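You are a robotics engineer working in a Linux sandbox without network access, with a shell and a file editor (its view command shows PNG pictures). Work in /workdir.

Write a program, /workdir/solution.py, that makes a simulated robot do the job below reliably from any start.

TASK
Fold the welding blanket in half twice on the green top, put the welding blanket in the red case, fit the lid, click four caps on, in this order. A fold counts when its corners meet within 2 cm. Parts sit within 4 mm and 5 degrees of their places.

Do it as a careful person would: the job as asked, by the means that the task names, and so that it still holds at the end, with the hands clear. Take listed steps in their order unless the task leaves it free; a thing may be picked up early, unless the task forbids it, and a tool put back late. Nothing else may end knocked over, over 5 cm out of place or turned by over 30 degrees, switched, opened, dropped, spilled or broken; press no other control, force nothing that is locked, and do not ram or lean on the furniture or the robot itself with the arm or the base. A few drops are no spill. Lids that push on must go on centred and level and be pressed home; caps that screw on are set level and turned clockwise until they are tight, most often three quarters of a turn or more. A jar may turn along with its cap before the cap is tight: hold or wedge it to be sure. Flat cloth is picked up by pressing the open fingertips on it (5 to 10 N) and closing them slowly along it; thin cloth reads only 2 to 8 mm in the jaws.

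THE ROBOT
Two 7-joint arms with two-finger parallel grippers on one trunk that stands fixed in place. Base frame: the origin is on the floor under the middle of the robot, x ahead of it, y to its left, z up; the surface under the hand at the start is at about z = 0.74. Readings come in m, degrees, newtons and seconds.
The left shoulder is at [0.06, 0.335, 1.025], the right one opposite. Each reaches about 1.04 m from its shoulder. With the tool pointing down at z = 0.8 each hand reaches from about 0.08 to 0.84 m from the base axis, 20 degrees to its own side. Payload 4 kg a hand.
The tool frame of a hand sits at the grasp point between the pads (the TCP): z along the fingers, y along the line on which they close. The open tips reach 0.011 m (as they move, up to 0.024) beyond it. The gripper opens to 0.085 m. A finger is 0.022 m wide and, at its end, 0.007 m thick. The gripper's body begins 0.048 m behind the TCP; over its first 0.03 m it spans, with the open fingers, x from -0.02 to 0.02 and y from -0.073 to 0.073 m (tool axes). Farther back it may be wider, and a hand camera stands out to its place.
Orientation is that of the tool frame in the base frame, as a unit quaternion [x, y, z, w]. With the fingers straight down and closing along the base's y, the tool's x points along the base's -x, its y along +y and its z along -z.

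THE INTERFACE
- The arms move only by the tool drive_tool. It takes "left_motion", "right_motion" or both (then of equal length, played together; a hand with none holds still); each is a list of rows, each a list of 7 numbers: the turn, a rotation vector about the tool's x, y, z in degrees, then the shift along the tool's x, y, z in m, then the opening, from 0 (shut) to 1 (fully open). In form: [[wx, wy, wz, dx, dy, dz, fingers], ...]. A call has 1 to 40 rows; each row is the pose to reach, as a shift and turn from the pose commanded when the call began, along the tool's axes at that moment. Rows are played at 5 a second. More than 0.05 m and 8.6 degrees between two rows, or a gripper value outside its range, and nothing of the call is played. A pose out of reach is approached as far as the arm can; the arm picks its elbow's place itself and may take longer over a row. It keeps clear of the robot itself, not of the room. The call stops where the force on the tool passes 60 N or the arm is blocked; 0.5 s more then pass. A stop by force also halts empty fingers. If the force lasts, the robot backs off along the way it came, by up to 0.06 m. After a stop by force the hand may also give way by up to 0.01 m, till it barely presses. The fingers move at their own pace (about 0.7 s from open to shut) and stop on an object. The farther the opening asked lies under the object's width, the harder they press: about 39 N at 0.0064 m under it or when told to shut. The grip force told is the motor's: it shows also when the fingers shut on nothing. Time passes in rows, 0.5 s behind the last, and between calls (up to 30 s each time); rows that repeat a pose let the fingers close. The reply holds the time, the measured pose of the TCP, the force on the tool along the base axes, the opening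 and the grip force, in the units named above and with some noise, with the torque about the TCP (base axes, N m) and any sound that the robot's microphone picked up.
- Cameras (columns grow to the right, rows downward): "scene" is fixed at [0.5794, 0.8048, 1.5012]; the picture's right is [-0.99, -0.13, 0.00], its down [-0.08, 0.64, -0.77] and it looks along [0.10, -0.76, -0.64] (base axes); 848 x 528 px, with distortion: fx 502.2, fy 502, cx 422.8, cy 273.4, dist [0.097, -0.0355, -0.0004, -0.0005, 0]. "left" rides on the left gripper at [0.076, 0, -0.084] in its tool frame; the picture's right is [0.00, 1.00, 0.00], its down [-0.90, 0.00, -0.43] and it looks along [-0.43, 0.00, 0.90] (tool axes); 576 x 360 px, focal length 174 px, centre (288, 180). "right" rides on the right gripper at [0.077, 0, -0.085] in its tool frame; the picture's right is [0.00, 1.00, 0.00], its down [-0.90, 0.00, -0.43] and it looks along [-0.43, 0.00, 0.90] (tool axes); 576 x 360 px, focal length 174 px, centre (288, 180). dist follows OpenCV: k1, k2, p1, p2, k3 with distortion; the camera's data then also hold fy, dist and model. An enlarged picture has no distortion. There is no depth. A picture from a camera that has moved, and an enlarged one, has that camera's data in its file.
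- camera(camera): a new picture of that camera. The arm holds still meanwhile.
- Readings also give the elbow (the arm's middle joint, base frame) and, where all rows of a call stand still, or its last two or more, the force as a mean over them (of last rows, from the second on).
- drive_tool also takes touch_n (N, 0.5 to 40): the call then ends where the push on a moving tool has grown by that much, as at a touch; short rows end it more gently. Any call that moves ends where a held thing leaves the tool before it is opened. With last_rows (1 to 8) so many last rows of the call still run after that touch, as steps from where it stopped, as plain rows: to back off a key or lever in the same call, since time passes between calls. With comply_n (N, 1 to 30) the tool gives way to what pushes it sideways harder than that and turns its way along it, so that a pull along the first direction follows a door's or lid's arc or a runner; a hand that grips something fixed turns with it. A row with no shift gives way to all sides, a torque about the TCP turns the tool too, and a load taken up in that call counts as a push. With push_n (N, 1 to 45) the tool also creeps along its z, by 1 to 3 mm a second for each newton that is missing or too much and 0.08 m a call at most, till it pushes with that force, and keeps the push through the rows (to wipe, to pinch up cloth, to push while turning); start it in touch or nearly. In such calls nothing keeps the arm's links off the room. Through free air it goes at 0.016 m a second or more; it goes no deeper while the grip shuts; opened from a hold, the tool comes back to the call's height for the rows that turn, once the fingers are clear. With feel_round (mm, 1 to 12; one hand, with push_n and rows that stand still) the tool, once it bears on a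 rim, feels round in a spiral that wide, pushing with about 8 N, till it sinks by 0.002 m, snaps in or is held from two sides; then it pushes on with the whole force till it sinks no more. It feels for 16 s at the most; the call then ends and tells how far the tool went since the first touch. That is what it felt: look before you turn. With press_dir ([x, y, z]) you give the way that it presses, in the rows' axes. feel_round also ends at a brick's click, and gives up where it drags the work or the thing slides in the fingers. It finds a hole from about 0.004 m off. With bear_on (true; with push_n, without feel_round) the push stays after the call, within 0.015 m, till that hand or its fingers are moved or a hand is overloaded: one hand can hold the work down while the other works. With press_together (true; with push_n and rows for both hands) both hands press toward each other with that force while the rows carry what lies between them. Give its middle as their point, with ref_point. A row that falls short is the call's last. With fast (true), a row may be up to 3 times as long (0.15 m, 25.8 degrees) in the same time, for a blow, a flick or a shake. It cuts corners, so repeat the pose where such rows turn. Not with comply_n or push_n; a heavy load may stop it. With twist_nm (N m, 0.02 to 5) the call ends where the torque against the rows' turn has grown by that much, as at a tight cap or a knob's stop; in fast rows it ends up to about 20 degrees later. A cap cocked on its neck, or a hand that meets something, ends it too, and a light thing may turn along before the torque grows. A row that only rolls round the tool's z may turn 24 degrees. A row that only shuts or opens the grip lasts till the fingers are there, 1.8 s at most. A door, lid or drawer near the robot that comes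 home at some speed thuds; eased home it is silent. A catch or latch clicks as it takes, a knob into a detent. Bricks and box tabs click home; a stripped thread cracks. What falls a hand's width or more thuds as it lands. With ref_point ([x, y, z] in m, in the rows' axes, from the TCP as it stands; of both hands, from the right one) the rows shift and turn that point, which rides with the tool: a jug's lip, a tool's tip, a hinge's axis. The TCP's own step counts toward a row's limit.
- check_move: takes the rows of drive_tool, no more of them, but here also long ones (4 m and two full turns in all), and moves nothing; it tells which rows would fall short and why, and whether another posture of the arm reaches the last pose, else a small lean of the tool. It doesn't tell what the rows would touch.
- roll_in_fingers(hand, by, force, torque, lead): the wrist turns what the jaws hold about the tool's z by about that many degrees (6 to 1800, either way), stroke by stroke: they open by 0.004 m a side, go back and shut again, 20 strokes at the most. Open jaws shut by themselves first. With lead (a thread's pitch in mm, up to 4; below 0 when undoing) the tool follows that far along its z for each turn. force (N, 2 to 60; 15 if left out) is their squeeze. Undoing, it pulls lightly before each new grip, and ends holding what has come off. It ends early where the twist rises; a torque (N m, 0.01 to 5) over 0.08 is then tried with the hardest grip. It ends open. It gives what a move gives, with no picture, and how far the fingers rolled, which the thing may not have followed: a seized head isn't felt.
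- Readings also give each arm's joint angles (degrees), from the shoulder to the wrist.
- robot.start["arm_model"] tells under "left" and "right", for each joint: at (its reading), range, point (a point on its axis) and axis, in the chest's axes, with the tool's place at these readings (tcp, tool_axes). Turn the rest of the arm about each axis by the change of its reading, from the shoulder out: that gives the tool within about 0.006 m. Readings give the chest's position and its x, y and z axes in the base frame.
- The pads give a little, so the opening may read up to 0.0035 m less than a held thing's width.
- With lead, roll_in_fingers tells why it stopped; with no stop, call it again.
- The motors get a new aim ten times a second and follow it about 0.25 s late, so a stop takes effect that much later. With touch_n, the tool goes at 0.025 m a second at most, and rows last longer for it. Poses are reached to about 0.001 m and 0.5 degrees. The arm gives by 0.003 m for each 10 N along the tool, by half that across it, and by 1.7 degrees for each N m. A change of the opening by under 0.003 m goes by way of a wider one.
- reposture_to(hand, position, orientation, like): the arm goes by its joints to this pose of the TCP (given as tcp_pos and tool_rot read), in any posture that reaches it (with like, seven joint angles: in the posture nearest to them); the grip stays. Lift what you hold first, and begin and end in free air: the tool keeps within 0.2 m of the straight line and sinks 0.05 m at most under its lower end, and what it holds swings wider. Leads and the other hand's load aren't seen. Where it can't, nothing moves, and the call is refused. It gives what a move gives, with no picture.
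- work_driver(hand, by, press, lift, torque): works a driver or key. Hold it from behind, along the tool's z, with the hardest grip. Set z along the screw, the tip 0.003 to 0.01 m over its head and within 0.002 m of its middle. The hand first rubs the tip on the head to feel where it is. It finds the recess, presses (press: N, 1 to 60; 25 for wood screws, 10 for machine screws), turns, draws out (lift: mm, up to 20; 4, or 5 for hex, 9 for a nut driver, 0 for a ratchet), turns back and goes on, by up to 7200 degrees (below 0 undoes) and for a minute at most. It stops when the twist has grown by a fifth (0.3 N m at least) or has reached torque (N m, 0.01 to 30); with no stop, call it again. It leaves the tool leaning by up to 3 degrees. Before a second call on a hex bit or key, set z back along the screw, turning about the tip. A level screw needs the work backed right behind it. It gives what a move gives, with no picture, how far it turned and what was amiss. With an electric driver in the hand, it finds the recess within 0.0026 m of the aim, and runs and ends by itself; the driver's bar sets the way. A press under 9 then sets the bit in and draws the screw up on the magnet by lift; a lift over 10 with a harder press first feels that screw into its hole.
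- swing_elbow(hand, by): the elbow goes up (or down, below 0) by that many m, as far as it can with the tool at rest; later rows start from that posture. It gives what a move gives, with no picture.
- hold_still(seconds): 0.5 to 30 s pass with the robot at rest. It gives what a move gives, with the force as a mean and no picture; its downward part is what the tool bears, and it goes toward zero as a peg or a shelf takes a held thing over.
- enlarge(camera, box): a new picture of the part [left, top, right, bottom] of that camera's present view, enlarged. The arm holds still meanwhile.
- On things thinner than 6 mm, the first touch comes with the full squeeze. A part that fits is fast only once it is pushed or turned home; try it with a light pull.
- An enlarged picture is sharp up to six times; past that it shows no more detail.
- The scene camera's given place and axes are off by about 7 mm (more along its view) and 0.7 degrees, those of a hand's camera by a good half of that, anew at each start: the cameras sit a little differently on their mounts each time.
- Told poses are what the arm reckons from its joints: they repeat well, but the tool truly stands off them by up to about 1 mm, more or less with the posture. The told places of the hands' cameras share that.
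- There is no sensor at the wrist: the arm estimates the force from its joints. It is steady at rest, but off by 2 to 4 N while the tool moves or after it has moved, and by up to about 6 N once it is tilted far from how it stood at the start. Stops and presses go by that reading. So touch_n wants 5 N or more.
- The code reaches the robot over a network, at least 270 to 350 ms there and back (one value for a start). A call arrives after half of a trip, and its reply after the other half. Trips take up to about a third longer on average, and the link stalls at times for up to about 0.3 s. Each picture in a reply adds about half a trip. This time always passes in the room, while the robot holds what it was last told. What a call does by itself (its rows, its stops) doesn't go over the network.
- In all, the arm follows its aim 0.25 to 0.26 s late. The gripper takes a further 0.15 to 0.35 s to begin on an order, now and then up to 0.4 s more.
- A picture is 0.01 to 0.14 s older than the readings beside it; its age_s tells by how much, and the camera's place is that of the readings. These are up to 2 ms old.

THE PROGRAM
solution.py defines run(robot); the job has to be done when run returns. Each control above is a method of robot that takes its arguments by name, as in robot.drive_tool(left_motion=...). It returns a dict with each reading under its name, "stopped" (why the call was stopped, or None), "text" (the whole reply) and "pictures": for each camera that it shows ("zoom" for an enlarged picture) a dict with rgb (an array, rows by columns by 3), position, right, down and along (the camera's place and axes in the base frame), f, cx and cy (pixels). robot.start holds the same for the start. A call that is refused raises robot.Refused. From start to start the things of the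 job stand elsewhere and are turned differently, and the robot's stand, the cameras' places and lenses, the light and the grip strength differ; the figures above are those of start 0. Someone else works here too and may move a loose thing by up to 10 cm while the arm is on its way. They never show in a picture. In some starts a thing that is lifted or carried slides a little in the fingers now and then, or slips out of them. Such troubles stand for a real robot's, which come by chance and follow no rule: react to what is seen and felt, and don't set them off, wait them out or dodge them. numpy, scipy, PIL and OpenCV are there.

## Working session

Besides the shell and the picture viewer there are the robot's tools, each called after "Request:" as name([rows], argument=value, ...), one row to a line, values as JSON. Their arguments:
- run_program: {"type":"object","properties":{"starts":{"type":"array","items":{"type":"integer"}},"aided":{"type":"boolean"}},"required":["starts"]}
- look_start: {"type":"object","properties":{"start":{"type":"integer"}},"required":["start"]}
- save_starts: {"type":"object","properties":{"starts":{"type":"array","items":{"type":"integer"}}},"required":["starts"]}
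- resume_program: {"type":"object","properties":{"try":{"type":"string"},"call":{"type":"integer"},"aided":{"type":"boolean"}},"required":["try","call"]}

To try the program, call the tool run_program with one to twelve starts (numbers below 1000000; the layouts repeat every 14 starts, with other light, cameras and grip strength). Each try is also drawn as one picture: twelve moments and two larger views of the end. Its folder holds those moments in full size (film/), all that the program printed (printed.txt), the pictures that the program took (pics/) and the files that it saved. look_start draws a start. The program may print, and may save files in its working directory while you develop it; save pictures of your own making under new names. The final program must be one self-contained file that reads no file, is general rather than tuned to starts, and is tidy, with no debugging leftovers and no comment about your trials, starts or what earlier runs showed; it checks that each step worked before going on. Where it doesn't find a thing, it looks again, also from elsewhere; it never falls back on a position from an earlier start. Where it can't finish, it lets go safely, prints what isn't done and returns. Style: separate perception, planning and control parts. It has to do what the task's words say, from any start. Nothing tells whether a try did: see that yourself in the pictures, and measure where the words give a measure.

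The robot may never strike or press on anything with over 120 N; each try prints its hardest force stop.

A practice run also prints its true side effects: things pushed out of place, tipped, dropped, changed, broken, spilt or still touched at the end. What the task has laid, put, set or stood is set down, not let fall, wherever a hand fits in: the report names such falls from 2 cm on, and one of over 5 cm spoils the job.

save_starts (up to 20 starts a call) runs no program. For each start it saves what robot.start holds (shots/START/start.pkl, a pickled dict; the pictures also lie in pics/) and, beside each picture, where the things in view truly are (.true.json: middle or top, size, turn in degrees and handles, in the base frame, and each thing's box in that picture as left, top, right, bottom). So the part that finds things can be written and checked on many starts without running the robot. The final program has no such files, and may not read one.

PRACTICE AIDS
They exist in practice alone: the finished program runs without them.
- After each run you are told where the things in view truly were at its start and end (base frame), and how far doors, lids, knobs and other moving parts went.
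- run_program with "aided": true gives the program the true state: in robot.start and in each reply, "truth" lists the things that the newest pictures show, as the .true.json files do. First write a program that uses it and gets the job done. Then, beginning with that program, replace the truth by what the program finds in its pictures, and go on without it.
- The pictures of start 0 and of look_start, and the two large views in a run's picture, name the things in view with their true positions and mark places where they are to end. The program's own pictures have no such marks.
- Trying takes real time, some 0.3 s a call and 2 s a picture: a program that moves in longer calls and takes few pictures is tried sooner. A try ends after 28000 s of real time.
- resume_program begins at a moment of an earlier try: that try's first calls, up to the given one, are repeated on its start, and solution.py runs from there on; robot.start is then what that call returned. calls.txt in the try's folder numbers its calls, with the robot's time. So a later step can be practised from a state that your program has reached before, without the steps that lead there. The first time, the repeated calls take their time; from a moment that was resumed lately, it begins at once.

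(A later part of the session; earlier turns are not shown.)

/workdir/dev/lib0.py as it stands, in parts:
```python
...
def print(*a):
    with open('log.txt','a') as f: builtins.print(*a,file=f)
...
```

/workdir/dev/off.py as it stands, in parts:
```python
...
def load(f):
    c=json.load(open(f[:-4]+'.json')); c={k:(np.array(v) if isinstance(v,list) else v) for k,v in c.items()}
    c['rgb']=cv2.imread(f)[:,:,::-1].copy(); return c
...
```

View /tmp/m.png

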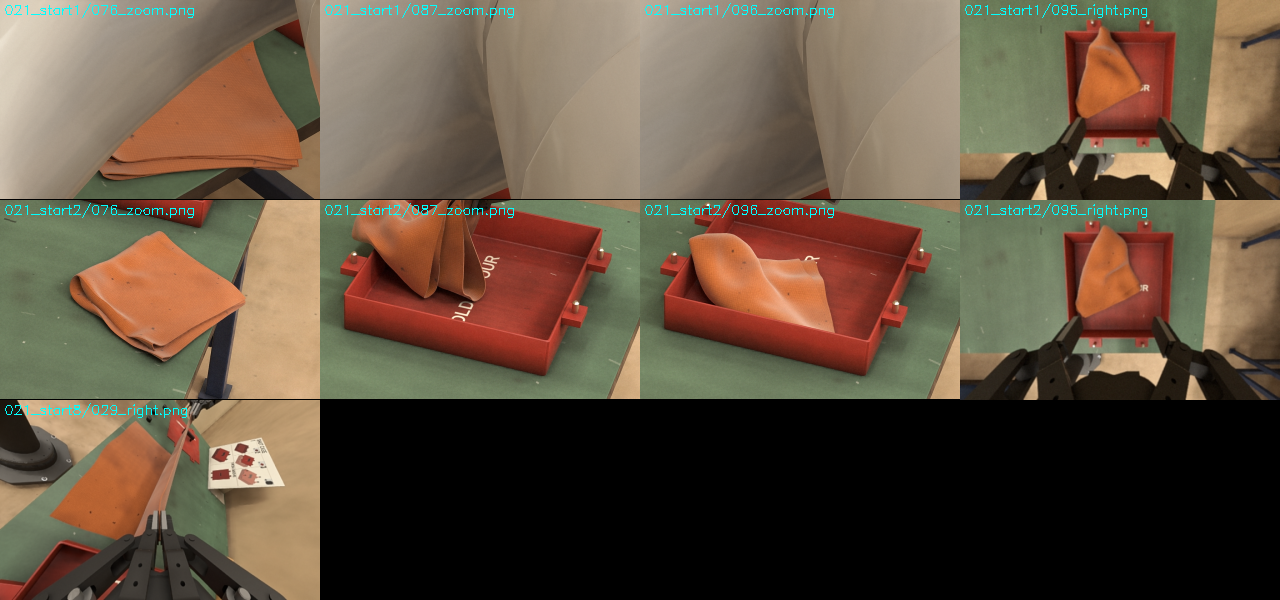

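```bash
cd /workdir; ls; ls dev runs | head -100; cat dev/lib0.py dev/lib1.py
```

```text
dev
pics
runs
shots
solution.py
start0
dev:
cl.sh
e1.py
e10.py
e11.py
e12.py
e13.py
e14.py
e2.py
e3.py
e4.py
e5.py
e6.py
e7.py
e8.py
e9.py
kin.py
lg.sh
lib0.py
lib1.py
mont.py
off.py

runs:
002_start0
003_start0
003_start11
003_start2
004_start0
004_start10
004_start11
004_start2
004_start4
004_start8
005_start0
006_start0
006_start3
006_start8
007_start0
007_start3
007_start8
008_start0
008_start1
008_start10
008_start3
009_start0
009_start1
009_start10
009_start3
010_start0
010_start1
011_start1
012_start1
013_start1
014_start1
015_start0
015_start1
015_start3
015_start8
016_start1
016_start3
016_start8
017_start1
018_start1
019_start1
020_start1
020_start2
020_start8
021_start1
021_start2
021_start8
import numpy as np, cv2, time, pickle
from scipy.spatial.transform import Rotation as Rot, Slerp
np.set_printoptions(precision=4, suppress=True, linewidth=160)
HANDS=('left','right'); sg={'left':1,'right':-1}
import builtins
def print(*a):
    with open('log.txt','a') as f: builtins.print(*a,file=f)
def ori(heading=0., lean=0., roll=0.):
    """camera on the side 'heading', fingers leaning that way"""
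    base=np.array([[1,0,0],[0,-1,0],[0,0,-1.]])
    return Rot.from_euler('z',heading,degrees=True)*Rot.from_euler('y',-lean,degrees=True)*Rot.from_matrix(base)*Rot.from_euler('z',roll,degrees=True)
class Bot:
    def __init__(s,robot):
        s.r=robot; s.last=robot.start; s.open={h:min(1,robot.start[h+'_gripper_width']/0.085) for h in HANDS}
        for h in HANDS:
            if robot.start[h+'_grasp_force']>5: s.open[h]=0
        s.t0=time.time(); s.verbose=False; s.cmd={}; s.sync()
    def sync(s,*hs):
        for h in hs or HANDS: s.cmd[h]=(s.pos(h),s.rot(h))
    def pos(s,h): return np.array(s.last[h+'_tcp_pos'])
    def rot(s,h): return Rot.from_quat(s.last[h+'_tool_rot'])
    def tip(s,h,d=0.024): return s.pos(h)+s.rot(h).apply([0,0,d])
    def show(s,tag):
        L=s.last
        print(f"[{tag}] t={L['time']} real={time.time()-s.t0:.0f} stop={str(L['stopped'])[:70]} {[l for l in L['text'].splitlines() if not l.startswith(('left_','right_','chest','time','left joints','right joints','stopped'))]}")
        print('   ',*[f"{h[0]} tip {s.tip(h)} F{L[h+'_ft_force']} w {L[h+'_gripper_width']} {L[h+'_grasp_force']} j4 {L[h+'_joint angles'][3]} |" for h in HANDS])
        if s.verbose: print(L['text'], list(L.keys()), list(L.get('pictures',{}).keys()))
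    def rows(s,paths,**kw):
        """paths: hand -> list of (p,R,open)"""
        n=len(next(iter(paths.values())))
        ref=s.cmd
        for i in range(0,n,40):
            args={}
            for h,pl in paths.items():
                p0,R0=ref[h]
                args[h+'_motion']=[[*map(float,(R0.inv()*R).as_rotvec(degrees=True)),*map(float,R0.inv().apply(p-p0)),float(o)] for p,R,o in pl[i:i+40]]
                ref[h]=pl[i:i+40][-1][:2]; s.open[h]=pl[i:i+40][-1][2]
            s.last=s.r.drive_tool(**args,**kw)
            short='out of reach' in s.last['text']
            if s.last['stopped'] or short or 'push_n' in kw: s.sync(*paths)
            if s.last['stopped'] or short: break
        return s.last
    def go(s,step=0.04,turn=8.,tag='go',**kw):
        """left=[(p,R,open),...] waypoints"""
        way={h:kw.pop(h) for h in HANDS if h in kw}
        way={h:(w if isinstance(w,list) else [w]) for h,w in way.items()}
        cur={h:(*s.cmd[h],s.open[h]) for h in way}
        paths={h:[] for h in way}
        for k in range(len(next(iter(way.values())))):
            tg={}
            for h in way:
                w=list(way[h][k])+[None]*3
                tg[h]=(cur[h][0] if w[0] is None else np.array(w[0],float),cur[h][1] if w[1] is None else w[1],cur[h][2] if w[2] is None else w[2])
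            n=max(1,*[int(np.ceil(max(np.linalg.norm(tg[h][0]-cur[h][0])/step,np.degrees((cur[h][1].inv()*tg[h][1]).magnitude())/turn))) for h in way])
            for h in way:
                rv=(cur[h][1].inv()*tg[h][1]).as_rotvec()
                for i in range(1,n+1):
                    f=i/n
                    paths[h].append((cur[h][0]+f*(tg[h][0]-cur[h][0]),cur[h][1]*Rot.from_rotvec(f*rv),cur[h][2]+f*(tg[h][2]-cur[h][2])))
            cur=tg
        s.rows(paths,**kw); s.show(tag); return s.last
    def grip(s,n=1,tag='grip',hold=0,**kw):
        tg={h:kw.pop(h) for h in HANDS if h in kw}
        args={h+'_motion':[[0,0,0,0,0,0,float(s.open[h]+(o-s.open[h])*min(n,i+1)/n)] for i in range(n+hold)] for h,o in tg.items()}
        s.last=s.r.drive_tool(**args,**kw); s.open.update(tg)
        if 'push_n' in kw: s.sync(*tg)
        s.show(tag); return s.last
    def cam(s,c='scene'):
        r=s.r.camera(camera=c); s.truth=r.get('truth'); return r['pictures'][c]
    def zoom(s,c,box):
        r=s.r.enlarge(camera=c,box=[int(b) for b in box]); return r['pictures']['zoom']
    def zoom_at(s,p,half=70):
        u=project(s.scene,p)[0]
        u=np.clip(u,[half*1.6,half],[848-half*1.6,528-half])
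        return s.zoom('scene',[u[0]-half*1.6,u[1]-half,u[0]+half*1.6,u[1]+half])
def things(tr):
    return tr['things'] if isinstance(tr,dict) and 'things' in tr else tr
def find(tr,name): return [t for t in things(tr) if t['name']==name]
def project(c,P):
    P=np.atleast_2d(P)-c['position']
    z=P@c['along']; x=P@c['right']/z; y=P@c['down']/z
    if c.get('dist') is not None:
        k1,k2,p1,p2,k3=c['dist']; r=x*x+y*y; g=1+k1*r+k2*r*r+k3*r**3
        x,y=x*g+2*p1*x*y+p2*(r+2*x*x),y*g+p1*(r+2*y*y)+2*p2*x*y
    return np.stack([c['f']*x+c['cx'],c.get('fy',c['f'])*y+c['cy']],-1)

def tcp(tip,R,d=0.023): return np.array(tip,float)-R.apply([0,0,d])
def turn(axis,deg): return Rot.from_rotvec(np.array(axis,float)/np.linalg.norm(axis)*deg,degrees=True)
UP=np.array([0,0,1.])
def cloth(b,tag):
    b.cam(); t=find(b.truth,'welding blanket')
    if not t: print(tag,'not seen'); return
    t=t[0]; C=np.array(t['own_corners'])
    print('CLOTH',tag,t['centre'],t['own_corners'],'top',t['top_z'],'open',t['lies_open'],'d01,12,23,30,02,13',[int(1000*np.linalg.norm(C[i]-C[j])) for i,j in((0,1),(1,2),(2,3),(3,0),(0,2),(1,3))])
    return t

def flip(b,y=0):
    way={}
    for h in HANDS:
        d=np.sign(b.last[h+'_joint angles'][6])*sg[h]
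        way[h]=[([.53,y+sg[h]*.27,1.02],ori(180+90*d),1),([.6,y+sg[h]*.27,1.],ori(0,20),1)]
    b.go(**way)
def squeeze(b,hs,**kw):
    for k in range(3):
        weak=[h for h in hs if b.last[h+'_grasp_force']<18]
        if not weak: return
        b.grip(n=1,hold=1,tag='resq',**{h:0.012 for h in weak})
        b.grip(n=1,hold=1,tag='resq0',**{h:0 for h in weak})
def heel(p,R):
    """TCP so that the lowest fingertip edge is at p"""
    x=R.apply([1,0,0]); s=-np.sign(x[2])
    return np.array(p,float)-R.apply([0.010*s,0,0.023])
def pinch(b,g,R,op,F=7,n=6):
    b.go(**{h:[(heel(g[h]+[0,0,.08],R[h]),R[h],op),(heel(g[h]+[0,0,.012],R[h]),R[h],op)] for h in g})
    for h in g:
        b.go(**{h:(heel(g[h]+[0,0,-.015],R[h]),R[h])},step=0.002,touch_n=6,tag='touch')
    hs=list(g)
    pd=sum(R[h].inv().apply(-UP) for h in g); pd=list(pd/np.linalg.norm(pd))
    b.grip(n=2,**{h:op for h in g},push_n=F,press_dir=pd)
    b.grip(n=n,hold=1,**{h:0 for h in g},push_n=F,press_dir=pd,tag='PINCH')
def fold1(b,T,op=.42,n=6,lean=20):
    C=np.array(T['own_corners']); c=np.array(T['centre'])
    v=C[0]+C[3]-C[1]-C[2]; v[2]=0; v/=np.linalg.norm(v); yaw=np.degrees(np.arctan2(-v[0],v[1]))
    half=.183; c[0]-=.002
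    R={h:ori(yaw-90*sg[h],lean) for h in HANDS}
    g={h:c+sg[h]*half*v for h in HANDS}
    pinch(b,g,R,op,n=n)
    def pose(h,x,z,a,yw=0):
        Rk=turn([0,-1,0],a)*ori(-90*sg[h],lean)
        return (heel([x,c[1]+sg[h]*half,0.741+z],Rk),Rk)
    b.go(**{h:[(heel(g[h]+[0,0,.05],R[h]),R[h]),pose(h,c[0]-.01,.14,7),pose(h,c[0]-.03,.23,12),pose(h,.52,.23,5)] for h in HANDS},step=0.02)
    b.sync(); cloth(b,'hang')
    b.go(**{h:[pose(h,.525,.20,0),pose(h,.56,.16,0),pose(h,.62,.105,-5),pose(h,.68,.05,-8),pose(h,.725,.01,-7)] for h in HANDS},step=0.02)
    b.grip(n=1,hold=1,left=0.3,right=0.3)
    b.go(**{h:[pose(h,.755,.012,-2),pose(h,.765,.03,2),pose(h,.74,.1,8),([.6,c[1]+sg[h]*.25,1.],ori(0,20),1)] for h in HANDS},step=0.025)
    T=cloth(b,'fold1'); b.zoom_at(T['centre'],90); b.cam('left')
    return T
MIR=np.diag([1,-1,1.])
def ik(h,p,R,sw=15.,branch=1):
    Rm=R.as_matrix(); p=np.array(p,float)
    if h=='right': p=MIR@p; Rm=MIR@Rm@MIR
    S=np.array([.06,.335,1.025]); W=p-.3095*Rm[:,2]; d=np.linalg.norm(W-S); a,b=.4208,.3143
    if d>a+b: return None
    e=(W-S)/d; up=UP-e*e[2]; up/=np.linalg.norm(up); out=np.cross(up,e)
    ca=(a*a+d*d-b*b)/(2*a*d); n=up*np.cos(np.radians(sw))+out*np.sin(np.radians(sw))
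    E=S+a*(ca*e+np.sqrt(1-ca*ca)*n); u=(E-S)/a; f=(W-E)/b
    y=np.cross(u,f); y/=np.linalg.norm(y)
    A=np.stack([np.cross(y,u),y,u],1); z1,j2,j3=Rot.from_matrix(A).as_euler('ZYZ',degrees=True)
    j4=np.degrees(np.arccos(u@f)); B=np.stack([np.cross(y,f),y,f],1)
    j5,j6,j7=Rot.from_matrix(B.T@Rm).as_euler('ZYZ',degrees=True); j7+=180
    if branch<0: j5+=180; j6=-j6; j7+=180
    w=lambda x:(x+180)%360-180
    return [float(x) for x in(-z1,j2,j3,j4,w(j5),j6,w(j7))]
def repose(b,h,tip,R,branch=1):
    p=tcp(tip,R); like=ik(h,p,R,15,branch)
    b.last=b.r.reposture_to(hand=h,position=p.tolist(),orientation=R.as_quat().tolist(),like=like)
    b.cmd[h]=(p,R); b.show('repose'); print('J',h,np.round(like),b.last[h+'_joint angles'])
class Stop(Exception): pass
def ok(b):
    if b.last['stopped'] or 'out of reach' in b.last['text']:
        print('J',b.last['left_joint angles'],b.last['right_joint angles']); raise Stop
def frame(T):
    C=np.array(T['own_corners']); c=C.mean(0)
    v=C[0]+C[3]-C[1]-C[2]; v[2]=0; v/=np.linalg.norm(v)
    return c,np.degrees(np.arctan2(-v[0],v[1]))
def preslide(b,T,yc):
    c,yaw=frame(T)
    loc={h:np.array([-.14,sg[h]*.13,0]) for h in HANDS}
    R=ori(0,10)
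    g={h:c+turn(UP,yaw).apply(loc[h]) for h in HANDS}
    b.go(**{h:[(heel(g[h]+[0,0,.08],R),R,0),(heel(g[h]+[0,0,.012],R),R,0)] for h in g})
    for h in g:
        b.go(**{h:(heel(g[h]+[0,0,-.015],R),R)},step=0.002,touch_n=6,tag='touch')
    c1=np.array([.680,yc,.741])
    b.go(**{h:(b.cmd[h][0]+(c1+loc[h]-g[h]),R) for h in g},step=.008,push_n=6,press_dir=list(R.inv().apply(-UP)),tag='slide')
    b.go(**{h:[(b.cmd[h][0]+[0,0,.06],R),([.52,yc+sg[h]*.25,.95],R)] for h in g},step=.03)
    return cloth(b,'slid')
Y=lambda a:turn([0,1,0],a)
SIDE={h:ori(-65*sg[h],70,90*sg[h]) for h in HANDS}
def edge_grip(b,g,R,back,op=.6):
    def low(h,p,o):
        y=R[h].apply([0,1,0]); y*=np.sign(y[2]); sh=y*o*.0425; sh[2]=0
        return tcp(p+sh,R[h])
    b.go(**{h:[(low(h,g[h]+back[h]+[0,0,.06],op),R[h],op),(low(h,g[h]+back[h],op),R[h],op)] for h in g}); ok(b)
    b.go(**{h:(low(h,g[h],op),R[h],op) for h in g},step=.015,tag='PINCH0'); ok(b)
    b.go(**{h:[(low(h,g[h],o),R[h],o) for o in(.45,.3,.15,0,0,0)] for h in g},tag='PINCH'); ok(b)
    print('J',b.last['left_joint angles'],b.last['right_joint angles'])
    if min(b.last[h+'_gripper_width'] for h in g)<.0005: raise Stop
def lift_lay(b,ys,xt,aend,tag):
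    g={h:np.array([.500,ys[h]-sg[h]*.026,.738]) for h in HANDS}
    edge_grip(b,g,SIDE,{h:np.array([-.01,sg[h]*.06,0]) for h in HANDS})
    T=cloth(b,tag+'grip')
    def pose(h,x,z,a):
        Rk=Y(a)*SIDE[h]
        return (tcp([x,g[h][1],.741+z],Rk),Rk)
    b.go(**{h:[pose(h,.503,.05,15),pose(h,.51,.2,40),pose(h,.50,.415,50),pose(h,.485,.415,50)] for h in HANDS},step=.025); ok(b)
    b.go(**{h:[pose(h,.485,.35,50),pose(h,.54,.34,50),pose(h,.63,.25,50),pose(h,.72,.17,45),pose(h,xt+.29,.17,40)] for h in HANDS},step=.02); ok(b)
    T=cloth(b,tag+'drag'); b.zoom_at([.6,T['centre'][1],.8],100)
    b.go(**{h:[pose(h,xt+.22,.17,45),pose(h,xt+.15,.16,50)] for h in HANDS},step=.02); ok(b)
    T=cloth(b,tag+'half'); b.cam('left'); b.cam('right')
    C=np.array(T['own_corners']); lowc=C[np.argsort(C[:,2])[:2]].mean(0); hi=C[np.argsort(C[:,2])[2:]].mean(0)
    x1=lowc[0]+.014
    for h in HANDS: g[h][1]+=lowc[1]-hi[1]
    b.go(**{h:[pose(h,x1+.07,.095,42),pose(h,x1+.02,.045,(42+aend)/2),pose(h,x1,.012 if aend<25 else .016,aend)] for h in HANDS},step=.02); ok(b)
    cloth(b,tag+'laid')
    b.grip(n=1,hold=1,left=0.12,right=0.12)
    b.go(**{h:[(b.cmd[h][0]+[0,sg[h]*.04,.008],),(b.cmd[h][0]+[0,sg[h]*.06,.08],SIDE[h])] for h in HANDS},step=.015); ok(b)
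    T=cloth(b,tag+'DONE'); b.zoom_at(T['centre'],80)
    return T
def swing(b,T):
    C=np.array(T['own_corners']); ys={'left':C[[0,3],1].mean(),'right':C[[1,2],1].mean()}
    G={'left':SIDE['left'],'right':ori(-40,62,-90)}
    g={'left':np.array([.5,ys['left']-.026,.738]),'right':np.array([.504,ys['right']+.018,.737])}
    b.go(right=(tcp(g['right']+[0,0,.16],SIDE['right']),SIDE['right']))
    repose(b,'right',g['right']+[0,0,.16],G['right'],1)
    edge_grip(b,g,G,{'left':np.array([-.01,.06,0]),'right':np.array([-.04,.02,0])})
    b.zoom_at(g['right'],70)
    m0=(g['left']+g['right'])/2; m0[0]=.5; m0[2]=.741; yc=m0[1]
    def pose(h,m,z,ps,a):
        R=turn(UP,ps)*Y(a[h=='right'])*G[h]
        return (tcp(np.array([*m,.741+z])+turn(UP,ps).apply(g[h]-m0),R),R)
    xm=.5+g['left'][1]-yc
    P=[((.503,yc),.03,0,(8,5)),((.56,yc),.12,0,(30,20)),((.63,yc),.22,0,(55,35)),((.67,(yc+.11)/2),.22,45,(62,35)),((xm,.135),.22,90,(55,15))]
    b.go(**{h:[pose(h,*p) for p in P] for h in HANDS},step=.02,turn=5); ok(b)
    print('J',b.last['left_joint angles'],b.last['right_joint angles'])
    cloth(b,'hang'); b.zoom_at([.68,.1,.85],110)
    P=[((xm,.13),.195,90,(55,18)),((xm,.095),.15,90,(50,22)),((xm,.03),.095,90,(45,25)),((xm,-.03),.045,90,(40,28)),((xm,-.075),.018,90,(30,28))]
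    b.go(**{h:[pose(h,*p) for p in P] for h in HANDS},step=.02,turn=5); ok(b)
    print('J',b.last['left_joint angles'],b.last['right_joint angles'])
    cloth(b,'swung')
    b.grip(n=1,hold=1,left=0.12,right=0.12)
    b.go(**{h:[(b.cmd[h][0]+b.cmd[h][1].apply([0,0,-.045]),),(b.cmd[h][0]+b.cmd[h][1].apply([0,0,-.045])+[0,0,.13],)] for h in HANDS},step=.015); ok(b)
    T=cloth(b,'swingDONE'); b.zoom_at(T['centre'],90)
    return T
def job(b,robot):
    T=find(robot.start['truth'],'welding blanket')[0]
    yt=find(robot.start['truth'],'green top')[0]['top'][1]
    for h in HANDS: repose(b,h,[.55,yt+sg[h]*.25,1.],ori(0,10))
    T=preslide(b,T,np.clip(0,yt-.035,yt+.0))
    C=np.array(T['own_corners']); ys={'left':C[0,1],'right':C[1,1]}
    for h in HANDS: repose(b,h,[.5,ys[h],.93],SIDE[h],-1)
    T=lift_lay(b,ys,.485,10,'F1')
    T=swing(b,T)
    C=np.array(T['own_corners']); O=np.array(T['corners']); print('outline',O.tolist())
    ys={'left':O[O[:,0]<.68][:,1].max(),'right':C[[0,3],1].mean()}
    for h in HANDS: repose(b,h,[.5,ys[h]+sg[h]*.05,.93],SIDE[h],-1)
    T=lift_lay(b,ys,.525,33,'F2')
def run(robot):
    b=Bot(robot); b.scene=b.cam()
    try: job(b,robot)
    except Stop: cloth(b,'stop')
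```

```bash
cd /workdir; cat dev/e14.py; cat dev/cl.sh dev/lg.sh dev/mont.py dev/off.py; cat dev/kin.py
```

```text
SIDE={h:ori(-58*sg[h],70,90*sg[h]) for h in HANDS}
def slide(b,c0,yaw0,c1,yaw1,loc,hands,first=False):
    """hands: h -> (heading, lean)"""
    def pose(h,f,z=0):
        ps=(yaw1-yaw0)*f; c=c0+(c1-c0)*f
        if abs(yaw1-yaw0)>45: c=c+np.array([.035*np.sin(np.pi*f),0,0])
        R=ori(*hands[h],(yaw1-yaw0)/2-ps)
        return tcp(c+turn(UP,yaw0+ps).apply(loc[h])+[0,0,z],R),R
    if first:
        for h in hands: repose(b,h,[.56,c0[1]+sg[h]*.2,.92],pose(h,0)[1])
    b.go(**{h:[(*pose(h,0,.08),0),(*pose(h,0,.022),0)] for h in hands}); ok(b)
    z={}
    for h in hands:
        b.go(**{h:pose(h,0,-.015)},step=0.002,touch_n=6,tag='touch'); z[h]=b.pos(h)[2]-pose(h,0)[0][2]
    b.go(**{h:[pose(h,f,z[h]-.0015) for f in np.linspace(0,1,10)] for h in hands},step=.012,turn=3.4,tag='slide'); ok(b)
    b.go(**{h:[(b.cmd[h][0]+[0,0,.05],),([.55,c1[1]+sg[h]*.2,.93],)] for h in hands},step=.03); ok(b)
    return cloth(b,'slid')
def lift_lay(b,ys,xt,tag):
    for h in HANDS: repose(b,h,[.5,ys[h]+sg[h]*.03,.93],SIDE[h],-1)
    g={h:np.array([.501,ys[h]-sg[h]*.026,.737]) for h in HANDS}
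    edge_grip(b,g,SIDE,{h:np.array([-.01,sg[h]*.06,0]) for h in HANDS},.7)
    for h in HANDS: g[h][1]+=sg[h]*.002
    def pose(h,x,z,a):
        Rk=Y(a)*SIDE[h]
        return (tcp([x,g[h][1],.741+z],Rk),Rk)
    b.go(**{h:[pose(h,.503,.05,15),pose(h,.50,.2,40),pose(h,.485,.40,50),pose(h,.47,.405,50),pose(h,.47,.405,50),pose(h,.47,.29,45)] for h in HANDS},step=.025); ok(b)
    b.go(**{h:[pose(h,.53,.28,45),pose(h,.63,.23,42),pose(h,xt,.19,33)] for h in HANDS},step=.018); ok(b)
    b.go(**{h:[pose(h,.72,.185,40),pose(h,.675,.15,42)] for h in HANDS},step=.02); ok(b)
    T=cloth(b,tag+'half'); b.cam('left'); b.cam('right')
    C=np.array(T['own_corners']); lowc=C[np.argsort(C[:,2])[:2]].mean(0); hi=C[np.argsort(C[:,2])[2:]].mean(0)
    x1=lowc[0]+.012
    for h in HANDS: g[h][1]+=lowc[1]-hi[1]
    b.go(**{h:[pose(h,x1+.08,.095,35),pose(h,x1+.04,.05,22),pose(h,x1+.015,.02,10),pose(h,x1,.011,5)] for h in HANDS},step=.02); ok(b)
    cloth(b,tag+'laid')
    b.grip(n=1,hold=1,left=0.12,right=0.12)
    b.go(**{h:[(b.cmd[h][0]+[0,sg[h]*.04,.008],),(b.cmd[h][0]+[0,sg[h]*.06,.14],SIDE[h])] for h in HANDS},step=.015); ok(b)
    T=cloth(b,tag+'DONE')
    return T
def job(b,robot):
    T=find(robot.start['truth'],'welding blanket')[0]
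    yt=find(robot.start['truth'],'green top')[0]['top'][1]
    c,yaw=frame(T); yc=yt-.02
    T=slide(b,c,yaw,np.array([.687,yc,.741]),0,{h:[-.08,sg[h]*.13,0] for h in HANDS},{h:(0,10) for h in HANDS},True)
    C=np.array(T['own_corners']); ys={'left':C[0,1],'right':C[1,1]}
    T=lift_lay(b,ys,.763,'F1')
    c,yaw=frame(T); c=c+turn(UP,yaw).apply([.097,0,0]); c[2]=.741
    T=slide(b,c,yaw,np.array([.689,yc,.741]),90,{h:[0,sg[h]*.12,0] for h in HANDS},{'left':(-55,30),'right':(30,30)},True)
    C=np.array(T['own_corners']); O=np.array(T['corners']); print('outline',O.tolist())
    ys={'left':O[O[:,0]<.68][:,1].max(),'right':C[[0,3],1].mean()}
    T=lift_lay(b,ys,.758,'F2')
    transfer(b,T,np.array(find(robot.start['truth'],'blanket case')[0]['top']))
def transfer(b,T,cs):
    c=np.array(T['centre']); c[2]=.744; h='right'
    repose(b,'left',[.35,.7,.85],ori(0,10))
    repose(b,h,[.56,c[1]-.1,.92],ori(0,10,-35))
    k=turn(UP,-70).apply(np.array(T['own_corners']).mean(0)-c)
    c1=np.array([.484-k[0],cs[1]+.295,.744])
    T=slide(b,c,0,c1,-70,{h:[-.0,0,0]},{h:(0,3)})
    b.zoom_at(T['centre'],60)
    C=np.array(T['own_corners']); y0=C[:,1].mean()
    g=np.array([.507,y0-.012,.737]); G=ori(-25,72,-90); back=np.array([-.04,.02,0]); L=.25
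    repose(b,h,g+[0,0,.17],G,1)
    edge_grip(b,{h:g},{h:G},{h:back},.85)
    carry(b,cs)
def carry(b,cs):
    h='right'; G=ori(-45,72,-90); L=.255; g=b.tip(h,.023)
    cloth(b,'gripped')
    d=turn(UP,-45).apply([1,0,0]); ax=np.cross(UP,d)
    def pose(p,z,a,w=0):
        R=turn(UP,w)*turn(ax,a+7)*G; return tcp([p[0],p[1],.741+z],R),R
    b.go(right=[pose(g,.03,0,20),pose(g+d*.04,.12,15,20),pose(g+d*.08,L+.02,22,10),pose(g+d*.08+[0,-.05,0],L+.08,22)],step=.02,turn=5); ok(b)
    s=.10
    b.go(right=[pose(cs+d*(L-s-.01),L+.08,18)],step=.025); ok(b)
    cloth(b,'hang')
    b.go(right=[pose(cs+d*(L-s),L+.02,24),pose(cs+d*(L-s-.03),L-.02,30),pose(cs+d*(.11-s),.125,45)],step=.015); ok(b)
    b.zoom_at(cs,45)
    b.go(right=[pose(cs+d*(.04-s),.06,55),pose(cs+d*(.012-s),.025,60)],step=.015); ok(b)
    cloth(b,'laid')
    b.grip(n=1,hold=1,right=.2)
    b.go(right=[pose(cs+d*(-.005-s),.035,60),pose(cs+d*(-.02-s),.07,60),pose(cs+d*(-s),.15,60)],step=.01); ok(b)
    repose(b,h,cs+[-.04,0,.16],ori(0,20)); b.grip(right=1)
    cloth(b,'DONE'); b.cam('right'); b.zoom_at(cs,45)
#!/bin/bash
for d in "$@"; do dev/lg.sh $d | grep -E "${P:-==|CLOTH|PINCH|reach|^J|stop=[a-z]}" | grep -v touch | sed -E 's/ d01,12,23,30,02,13//; s/out of reach, approached as far as the arm can//; s/, /,/g; s/([^0-9])0\./\1\./g' | cut -c1-260; done
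#!/bin/bash
# compact log view
python3 - "$@" <<'PY'
import sys,re
for d in sys.argv[1:]:
    print('==',d)
    t=open(d+'/log.txt').read().replace('\n    l tip',' l').replace('stop=None []','').replace('stopped in ','').replace('r tip','r')
    t=re.sub(r' j4 [0-9.]+','',t); t=re.sub(r': the force on the tool[^\[]*\[\]','',t); t=re.sub(r' real=\d+','',t); t=re.sub(r' +',' ',t)
    print(t)
PY
import sys,cv2,numpy as np
out,cols,w=sys.argv[1],int(sys.argv[2]),int(sys.argv[3])
ims=[]
for f in sys.argv[4:]:
    im=cv2.imread(f); h=int(w*0.625); s=min(w/im.shape[1],h/im.shape[0])
    im=cv2.resize(im,None,fx=s,fy=s,interpolation=cv2.INTER_AREA if s<1 else cv2.INTER_CUBIC)[:h,:w]
    c=np.zeros((h,w,3),np.uint8); c[:im.shape[0],:im.shape[1]]=im
    cv2.putText(c,'/'.join(f.replace('/pics','').split('/')[-2:]),(4,14),0,0.45,(255,255,0),1); ims.append(c)
while len(ims)%cols: ims.append(ims[0]*0)
cv2.imwrite(out,np.vstack([np.hstack(ims[i:i+cols]) for i in range(0,len(ims),cols)]))
import json,cv2,numpy as np
np.set_printoptions(precision=4, suppress=True, linewidth=160)
def load(f):
    c=json.load(open(f[:-4]+'.json')); c={k:(np.array(v) if isinstance(v,list) else v) for k,v in c.items()}
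    c['rgb']=cv2.imread(f)[:,:,::-1].copy(); return c
def project(c,P):
    P=np.asarray(P,float)-c['position']
    z=P@c['along']; x=P@c['right']/z; y=P@c['down']/z
    if c.get('dist') is not None:
        k1,k2,p1,p2,k3=c['dist']; r=x*x+y*y; g=1+k1*r+k2*r*r+k3*r**3
        x,y=x*g+2*p1*x*y+p2*(r+2*x*x),y*g+p1*(r+2*y*y)+2*p2*x*y
    return np.stack([c['f']*x+c['cx'],c.get('fy',c['f'])*y+c['cy']],-1)
def ortho(c,x0,x1,y0,y1,z,s=0.001):
    X,Y=np.meshgrid(np.arange(x1,x0,-s),np.arange(y1,y0,-s),indexing='ij')
    u=project(c,np.stack([X,Y,X*0+z],-1)).astype(np.float32)-.5
    return cv2.remap(c['rgb'],u[...,0],u[...,1],cv2.INTER_CUBIC),X,Y
import pickle,numpy as np,builtins
exec(open('/workdir/dev/lib0.py').read()); print=builtins.print
from scipy.optimize import least_squares
M=pickle.load(open('/workdir/shots/0/start.pkl','rb'))['arm_model']; CH=np.array([0,0,1.025])
def fk(h,q):
    m=M[h]; R=Rot.identity(); t=np.zeros(3); pts=[]
    for a,p,q0,qi in zip(m['axis'],m['point'],m['at'],q):
        p=np.array(p); pts.append(R.apply(p)+t+CH)
        r=Rot.from_rotvec(np.array(a)*(qi-q0),degrees=True)
        t=t+R.apply(p-r.apply(p)); R=R*r
    return R.apply(m['tcp'])+t+CH,R*Rot.from_matrix(np.array(m['tool_axes']).T),np.array(pts)
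MIR=np.diag([1,-1,1.])
def ik(h,p,R,sw=0.,branch=1):
    """sw: elbow swivel, + = outward"""
    Rm=R.as_matrix(); p=np.array(p,float)
    if h=='right': p=MIR@p; Rm=MIR@Rm@MIR
    S=np.array([.06,.335,1.025]); W=p-.3095*Rm[:,2]; d=np.linalg.norm(W-S); a,b=.4208,.3143
    if d>a+b: return None
    e=(W-S)/d; up=UP-e*e[2]; up/=np.linalg.norm(up); out=np.cross(up,e)
    ca=(a*a+d*d-b*b)/(2*a*d); n=up*np.cos(np.radians(sw))+out*np.sin(np.radians(sw))
    E=S+a*(ca*e+np.sqrt(1-ca*ca)*n); u=(E-S)/a; f=(W-E)/b
    y=np.cross(u,f); y/=np.linalg.norm(y)
    A=np.stack([np.cross(y,u),y,u],1); z1,j2,j3=Rot.from_matrix(A).as_euler('ZYZ',degrees=True)
    j4=np.degrees(np.arccos(u@f)); B=np.stack([np.cross(y,f),y,f],1)
    j5,j6,j7=Rot.from_matrix(B.T@Rm).as_euler('ZYZ',degrees=True); j7+=180
    if branch<0: j5+=180; j6=-j6; j7+=180
    w=lambda x:(x+180)%360-180
    if h=='right': S,E,W,p=[MIR@v for v in(S,E,W,p)]
    return np.array([-z1,j2,j3,j4,w(j5),j6,w(j7)]),np.array([S,E,W,p])
def gap(A,B):
    f=np.linspace(0,1,25)[:,None]
    P=np.vstack([A[i]+f*(A[i+1]-A[i]) for i in range(3)]); Q=np.vstack([B[i]+f*(B[i+1]-B[i]) for i in range(3)])
    return np.linalg.norm(P[:,None]-Q,axis=2).min()
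def span(h,way,br,sws=(0,20,40)):
    """way: list of (tip,R)"""
    out=[]
    for sw in sws:
        Q=[]
        for (p0,R0),(p1,R1) in zip(way,way[1:]):
            for f in np.linspace(0,1,25):
                R=R0*Rot.from_rotvec(f*(R0.inv()*R1).as_rotvec()); a=ik(h,tcp(np.array(p0)*(1-f)+f*np.array(p1),R),R,sw,br)
                if a is None: Q=None; break
                Q.append(a[0])
            if Q is None: break
        if Q is None: out.append('X'); continue
        Q=np.unwrap(np.array(Q),period=360,axis=0)
        out.append(' '.join(f'j{i+1}:{Q[:,i].min():.0f}..{Q[:,i].max():.0f}' for i in(3,4,5,6)))
    return ' | '.join(out)
```

View /workdir/start0/pics/000_scene.png

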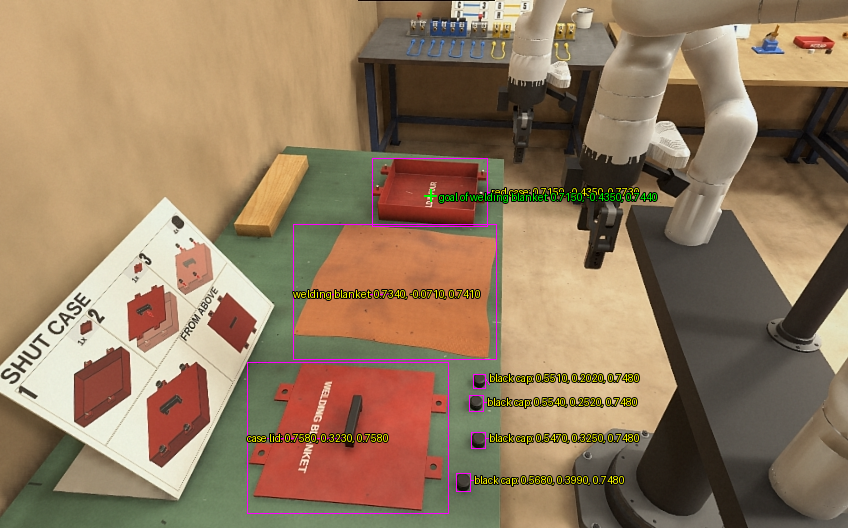

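```bash
cd /workdir; python3 -c "
import json
t=json.load(open('shots/0/pics/000_scene.true.json'))
print(json.dumps(t)[:5000])
"; ls runs/021_start1 runs/021_start1/pics; tail -40 runs/021_start1/calls.txt | cut -c1-120; nproc; free -g
```

```text
{"time_s": 0.0, "things": [{"name": "welding blanket", "centre": [0.734, -0.071, 0.741], "corners": [[0.535, 0.14, 0.741], [0.529, -0.262, 0.741], [0.926, -0.275, 0.741], [0.933, 0.126, 0.741]], "top_z": 0.741, "own_corners": [[0.535, 0.14, 0.741], [0.529, -0.262, 0.741], [0.926, -0.275, 0.741], [0.933, 0.126, 0.741]], "lies_open": 1.0, "box": [293, 224, 496, 359]}, {"name": "green top", "top": [0.87, -0.05, 0.74], "size": [1.29, 0.71], "yaw": -90.0}, {"name": "blanket case", "top": [0.715, -0.435, 0.744], "size": [0.25, 0.25], "yaw": -90.0}, {"name": "case lid", "centre": [0.758, 0.323, 0.758], "size": [0.256, 0.308, 0.036], "yaw": 92.0, "tilt": 0, "foot_top_z": [0.74, 0.776], "handles": [[0.758, 0.323, 0.767]], "box": [247, 362, 448, 513]}, {"name": "black cap", "centre": [0.551, 0.202, 0.748], "size": [0.022, 0.022, 0.016], "yaw": -95.0, "tilt": 0, "foot_top_z": [0.74, 0.756], "box": [473, 374, 485, 388]}, {"name": "black cap", "centre": [0.547, 0.325, 0.748], "size": [0.022, 0.022, 0.016], "yaw": 1.0, "tilt": 0, "foot_top_z": [0.74, 0.756], "box": [471, 432, 485, 448]}, {"name": "black cap", "centre": [0.554, 0.252, 0.748], "size": [0.022, 0.022, 0.016], "yaw": -32.0, "tilt": 0, "foot_top_z": [0.74, 0.756], "box": [469, 395, 483, 411]}, {"name": "black cap", "centre": [0.568, 0.399, 0.748], "size": [0.022, 0.022, 0.016], "yaw": 9.0, "tilt": 0, "foot_top_z": [0.74, 0.756], "box": [456, 473, 470, 491]}, {"name": "red case", "centre": [0.715, -0.435, 0.773], "size": [0.256, 0.304, 0.067], "yaw": -90.0, "tilt": 0, "foot_top_z":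 [0.74, 0.807], "box": [372, 158, 487, 226]}]}
runs/021_start1:
calls.txt
film
film.png
log.txt
pics
printed.txt
solution.py

runs/021_start1/pics:
000_left.json
000_left.png
000_right.json
000_right.png
000_scene.json
000_scene.png
001_scene.json
001_scene.png
013_scene.json
013_scene.png
027_scene.json
027_scene.png
028_left.json
028_left.png
029_right.json
029_right.png
031_scene.json
031_scene.png
035_scene.json
035_scene.png
047_scene.json
047_scene.png
059_scene.json
059_scene.png
060_left.json
060_left.png
061_right.json
061_right.png
063_scene.json
063_scene.png
066_scene.json
066_scene.png
075_scene.json
075_scene.png
076_zoom.json
076_zoom.png
082_scene.json
082_scene.png
085_scene.json
085_scene.png
087_zoom.json
087_zoom.png
089_scene.json
089_scene.png
094_scene.json
094_scene.png
095_right.json
095_right.png
096_zoom.json
096_zoom.png
37 131.8 s drive_tool
38 133.8 s drive_tool
39 140.2 s drive_tool
40 144.9 s drive_tool
41 146.7 s drive_tool
42 147.0 s camera
43 147.4 s camera
44 147.9 s camera
45 151.6 s drive_tool
46 151.9 s camera
47 154.7 s drive_tool
48 157.9 s drive_tool
49 158.2 s camera
50 163.8 s reposture_to
51 171.1 s reposture_to
52 173.2 s drive_tool
53 177.1 s drive_tool
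54 183.5 s drive_tool
55 186.3 s drive_tool
56 186.6 s camera
57 187.0 s enlarge
58 192.1 s reposture_to
59 193.9 s drive_tool
60 195.3 s drive_tool
61 197.3 s drive_tool
62 197.7 s camera
63 202.9 s drive_tool
64 207.4 s drive_tool
65 207.8 s camera
66 212.7 s drive_tool
67 213.0 s enlarge
68 216.0 s drive_tool
69 216.3 s camera
70 219.0 s drive_tool
71 222.8 s drive_tool
72 225.4 s reposture_to
73 227.3 s drive_tool
74 227.6 s camera
75 228.0 s camera
76 228.5 s enlarge
2
               total        used        free      shared  buff/cache   available
Mem:               3           0           3           0           0           3
Swap:              0           0           0
```

```bash
cd /workdir; python3 dev/mont.py /tmp/m.png 3 480 runs/021_start1/pics/076_zoom.png runs/021_start1/pics/087_zoom.png runs/021_start1/pics/095_right.png runs/021_start2/pics/076_zoom.png runs/021_start2/pics/087_zoom.png runs/021_start2/pics/095_right.png; ls runs/020_start1/pics | tail -12; dev/cl.sh runs/021_start1 | tail -12
```

```text
086_zoom.json
086_zoom.png
088_zoom.json
088_zoom.png
090_scene.json
090_scene.png
091_zoom.json
091_zoom.png
096_scene.json
096_scene.png
097_right.json
097_right.png
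J left [-77. 31. -28. 104. 9. 42. 47.] [-76.5,32.5,-27.3,102.8,9.6,42.0,47.0]
J right [ 22. 38. -23. 76. 23. 63. -15.] [23.3,37.5,-20.3,75.9,21.1,61.8,-12.9]
CLOTH slid [.606,.016,.744] [[.481,-.025,.736],[.484,-.017,.725],[.48,-.021,.728],[.479,-.016,.734]] top .764 open .27 [13,6,7,9,9,10]
J right [ 57. 52. -19. 103. 85. 89. -65.] [57.4,52.6,-18.7,103.3,85.2,88.7,-65.5]
[PINCH0] t=195.3 l [.3501 .6999 .8489] F[-1.1,.0,.6] w .0103 .2 | r [ .5179 -.037 .7368] F[-.4,.5,1.6] w .0718 .1 |
[PINCH] t=197.3 l [.3499 .6999 .8491] F[-1.2,-.2,.6] w .0103 .1 | r [ .5066 -.0321 .7406] F[-5.8,-1.9,7.0] w .0053 37.9 |
J [-76.5,32.5,-27.3,102.8,9.6,42.0,47.0] [60.5,74.2,-13.8,96.1,89.9,85.7,-79.6]
CLOTH gripped [.602,.016,.744] [[.476,-.024,.752],[.487,-.02,.746],[.474,-.02,.75],[.474,-.015,.752]] top .764 open .27 [13,13,5,9,4,15]
CLOTH hang [.839,-.366,.98] [[.798,-.375,1.098],[.808,-.373,1.09],[.798,-.371,1.098],[.8,-.367,1.1]] top 1.1 open .09 [12,12,4,8,4,14]
CLOTH laid [.744,-.242,.76] [[.649,-.225,.797],[.653,-.217,.789],[.649,-.221,.801],[.653,-.218,.803]] top .815 open .15 [12,13,5,10,5,14]
J right [ -9. 35. -25. 87. 25. 43. -25.] [-10.1,36.3,-24.9,86.0,25.6,42.9,-24.0]
CLOTH DONE [.744,-.24,.757] [[.629,-.19,.755],[.638,-.185,.745],[.628,-.18,.751],[.631,-.178,.756]] top .815 open .17 [14,12,6,12,10,14]
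```

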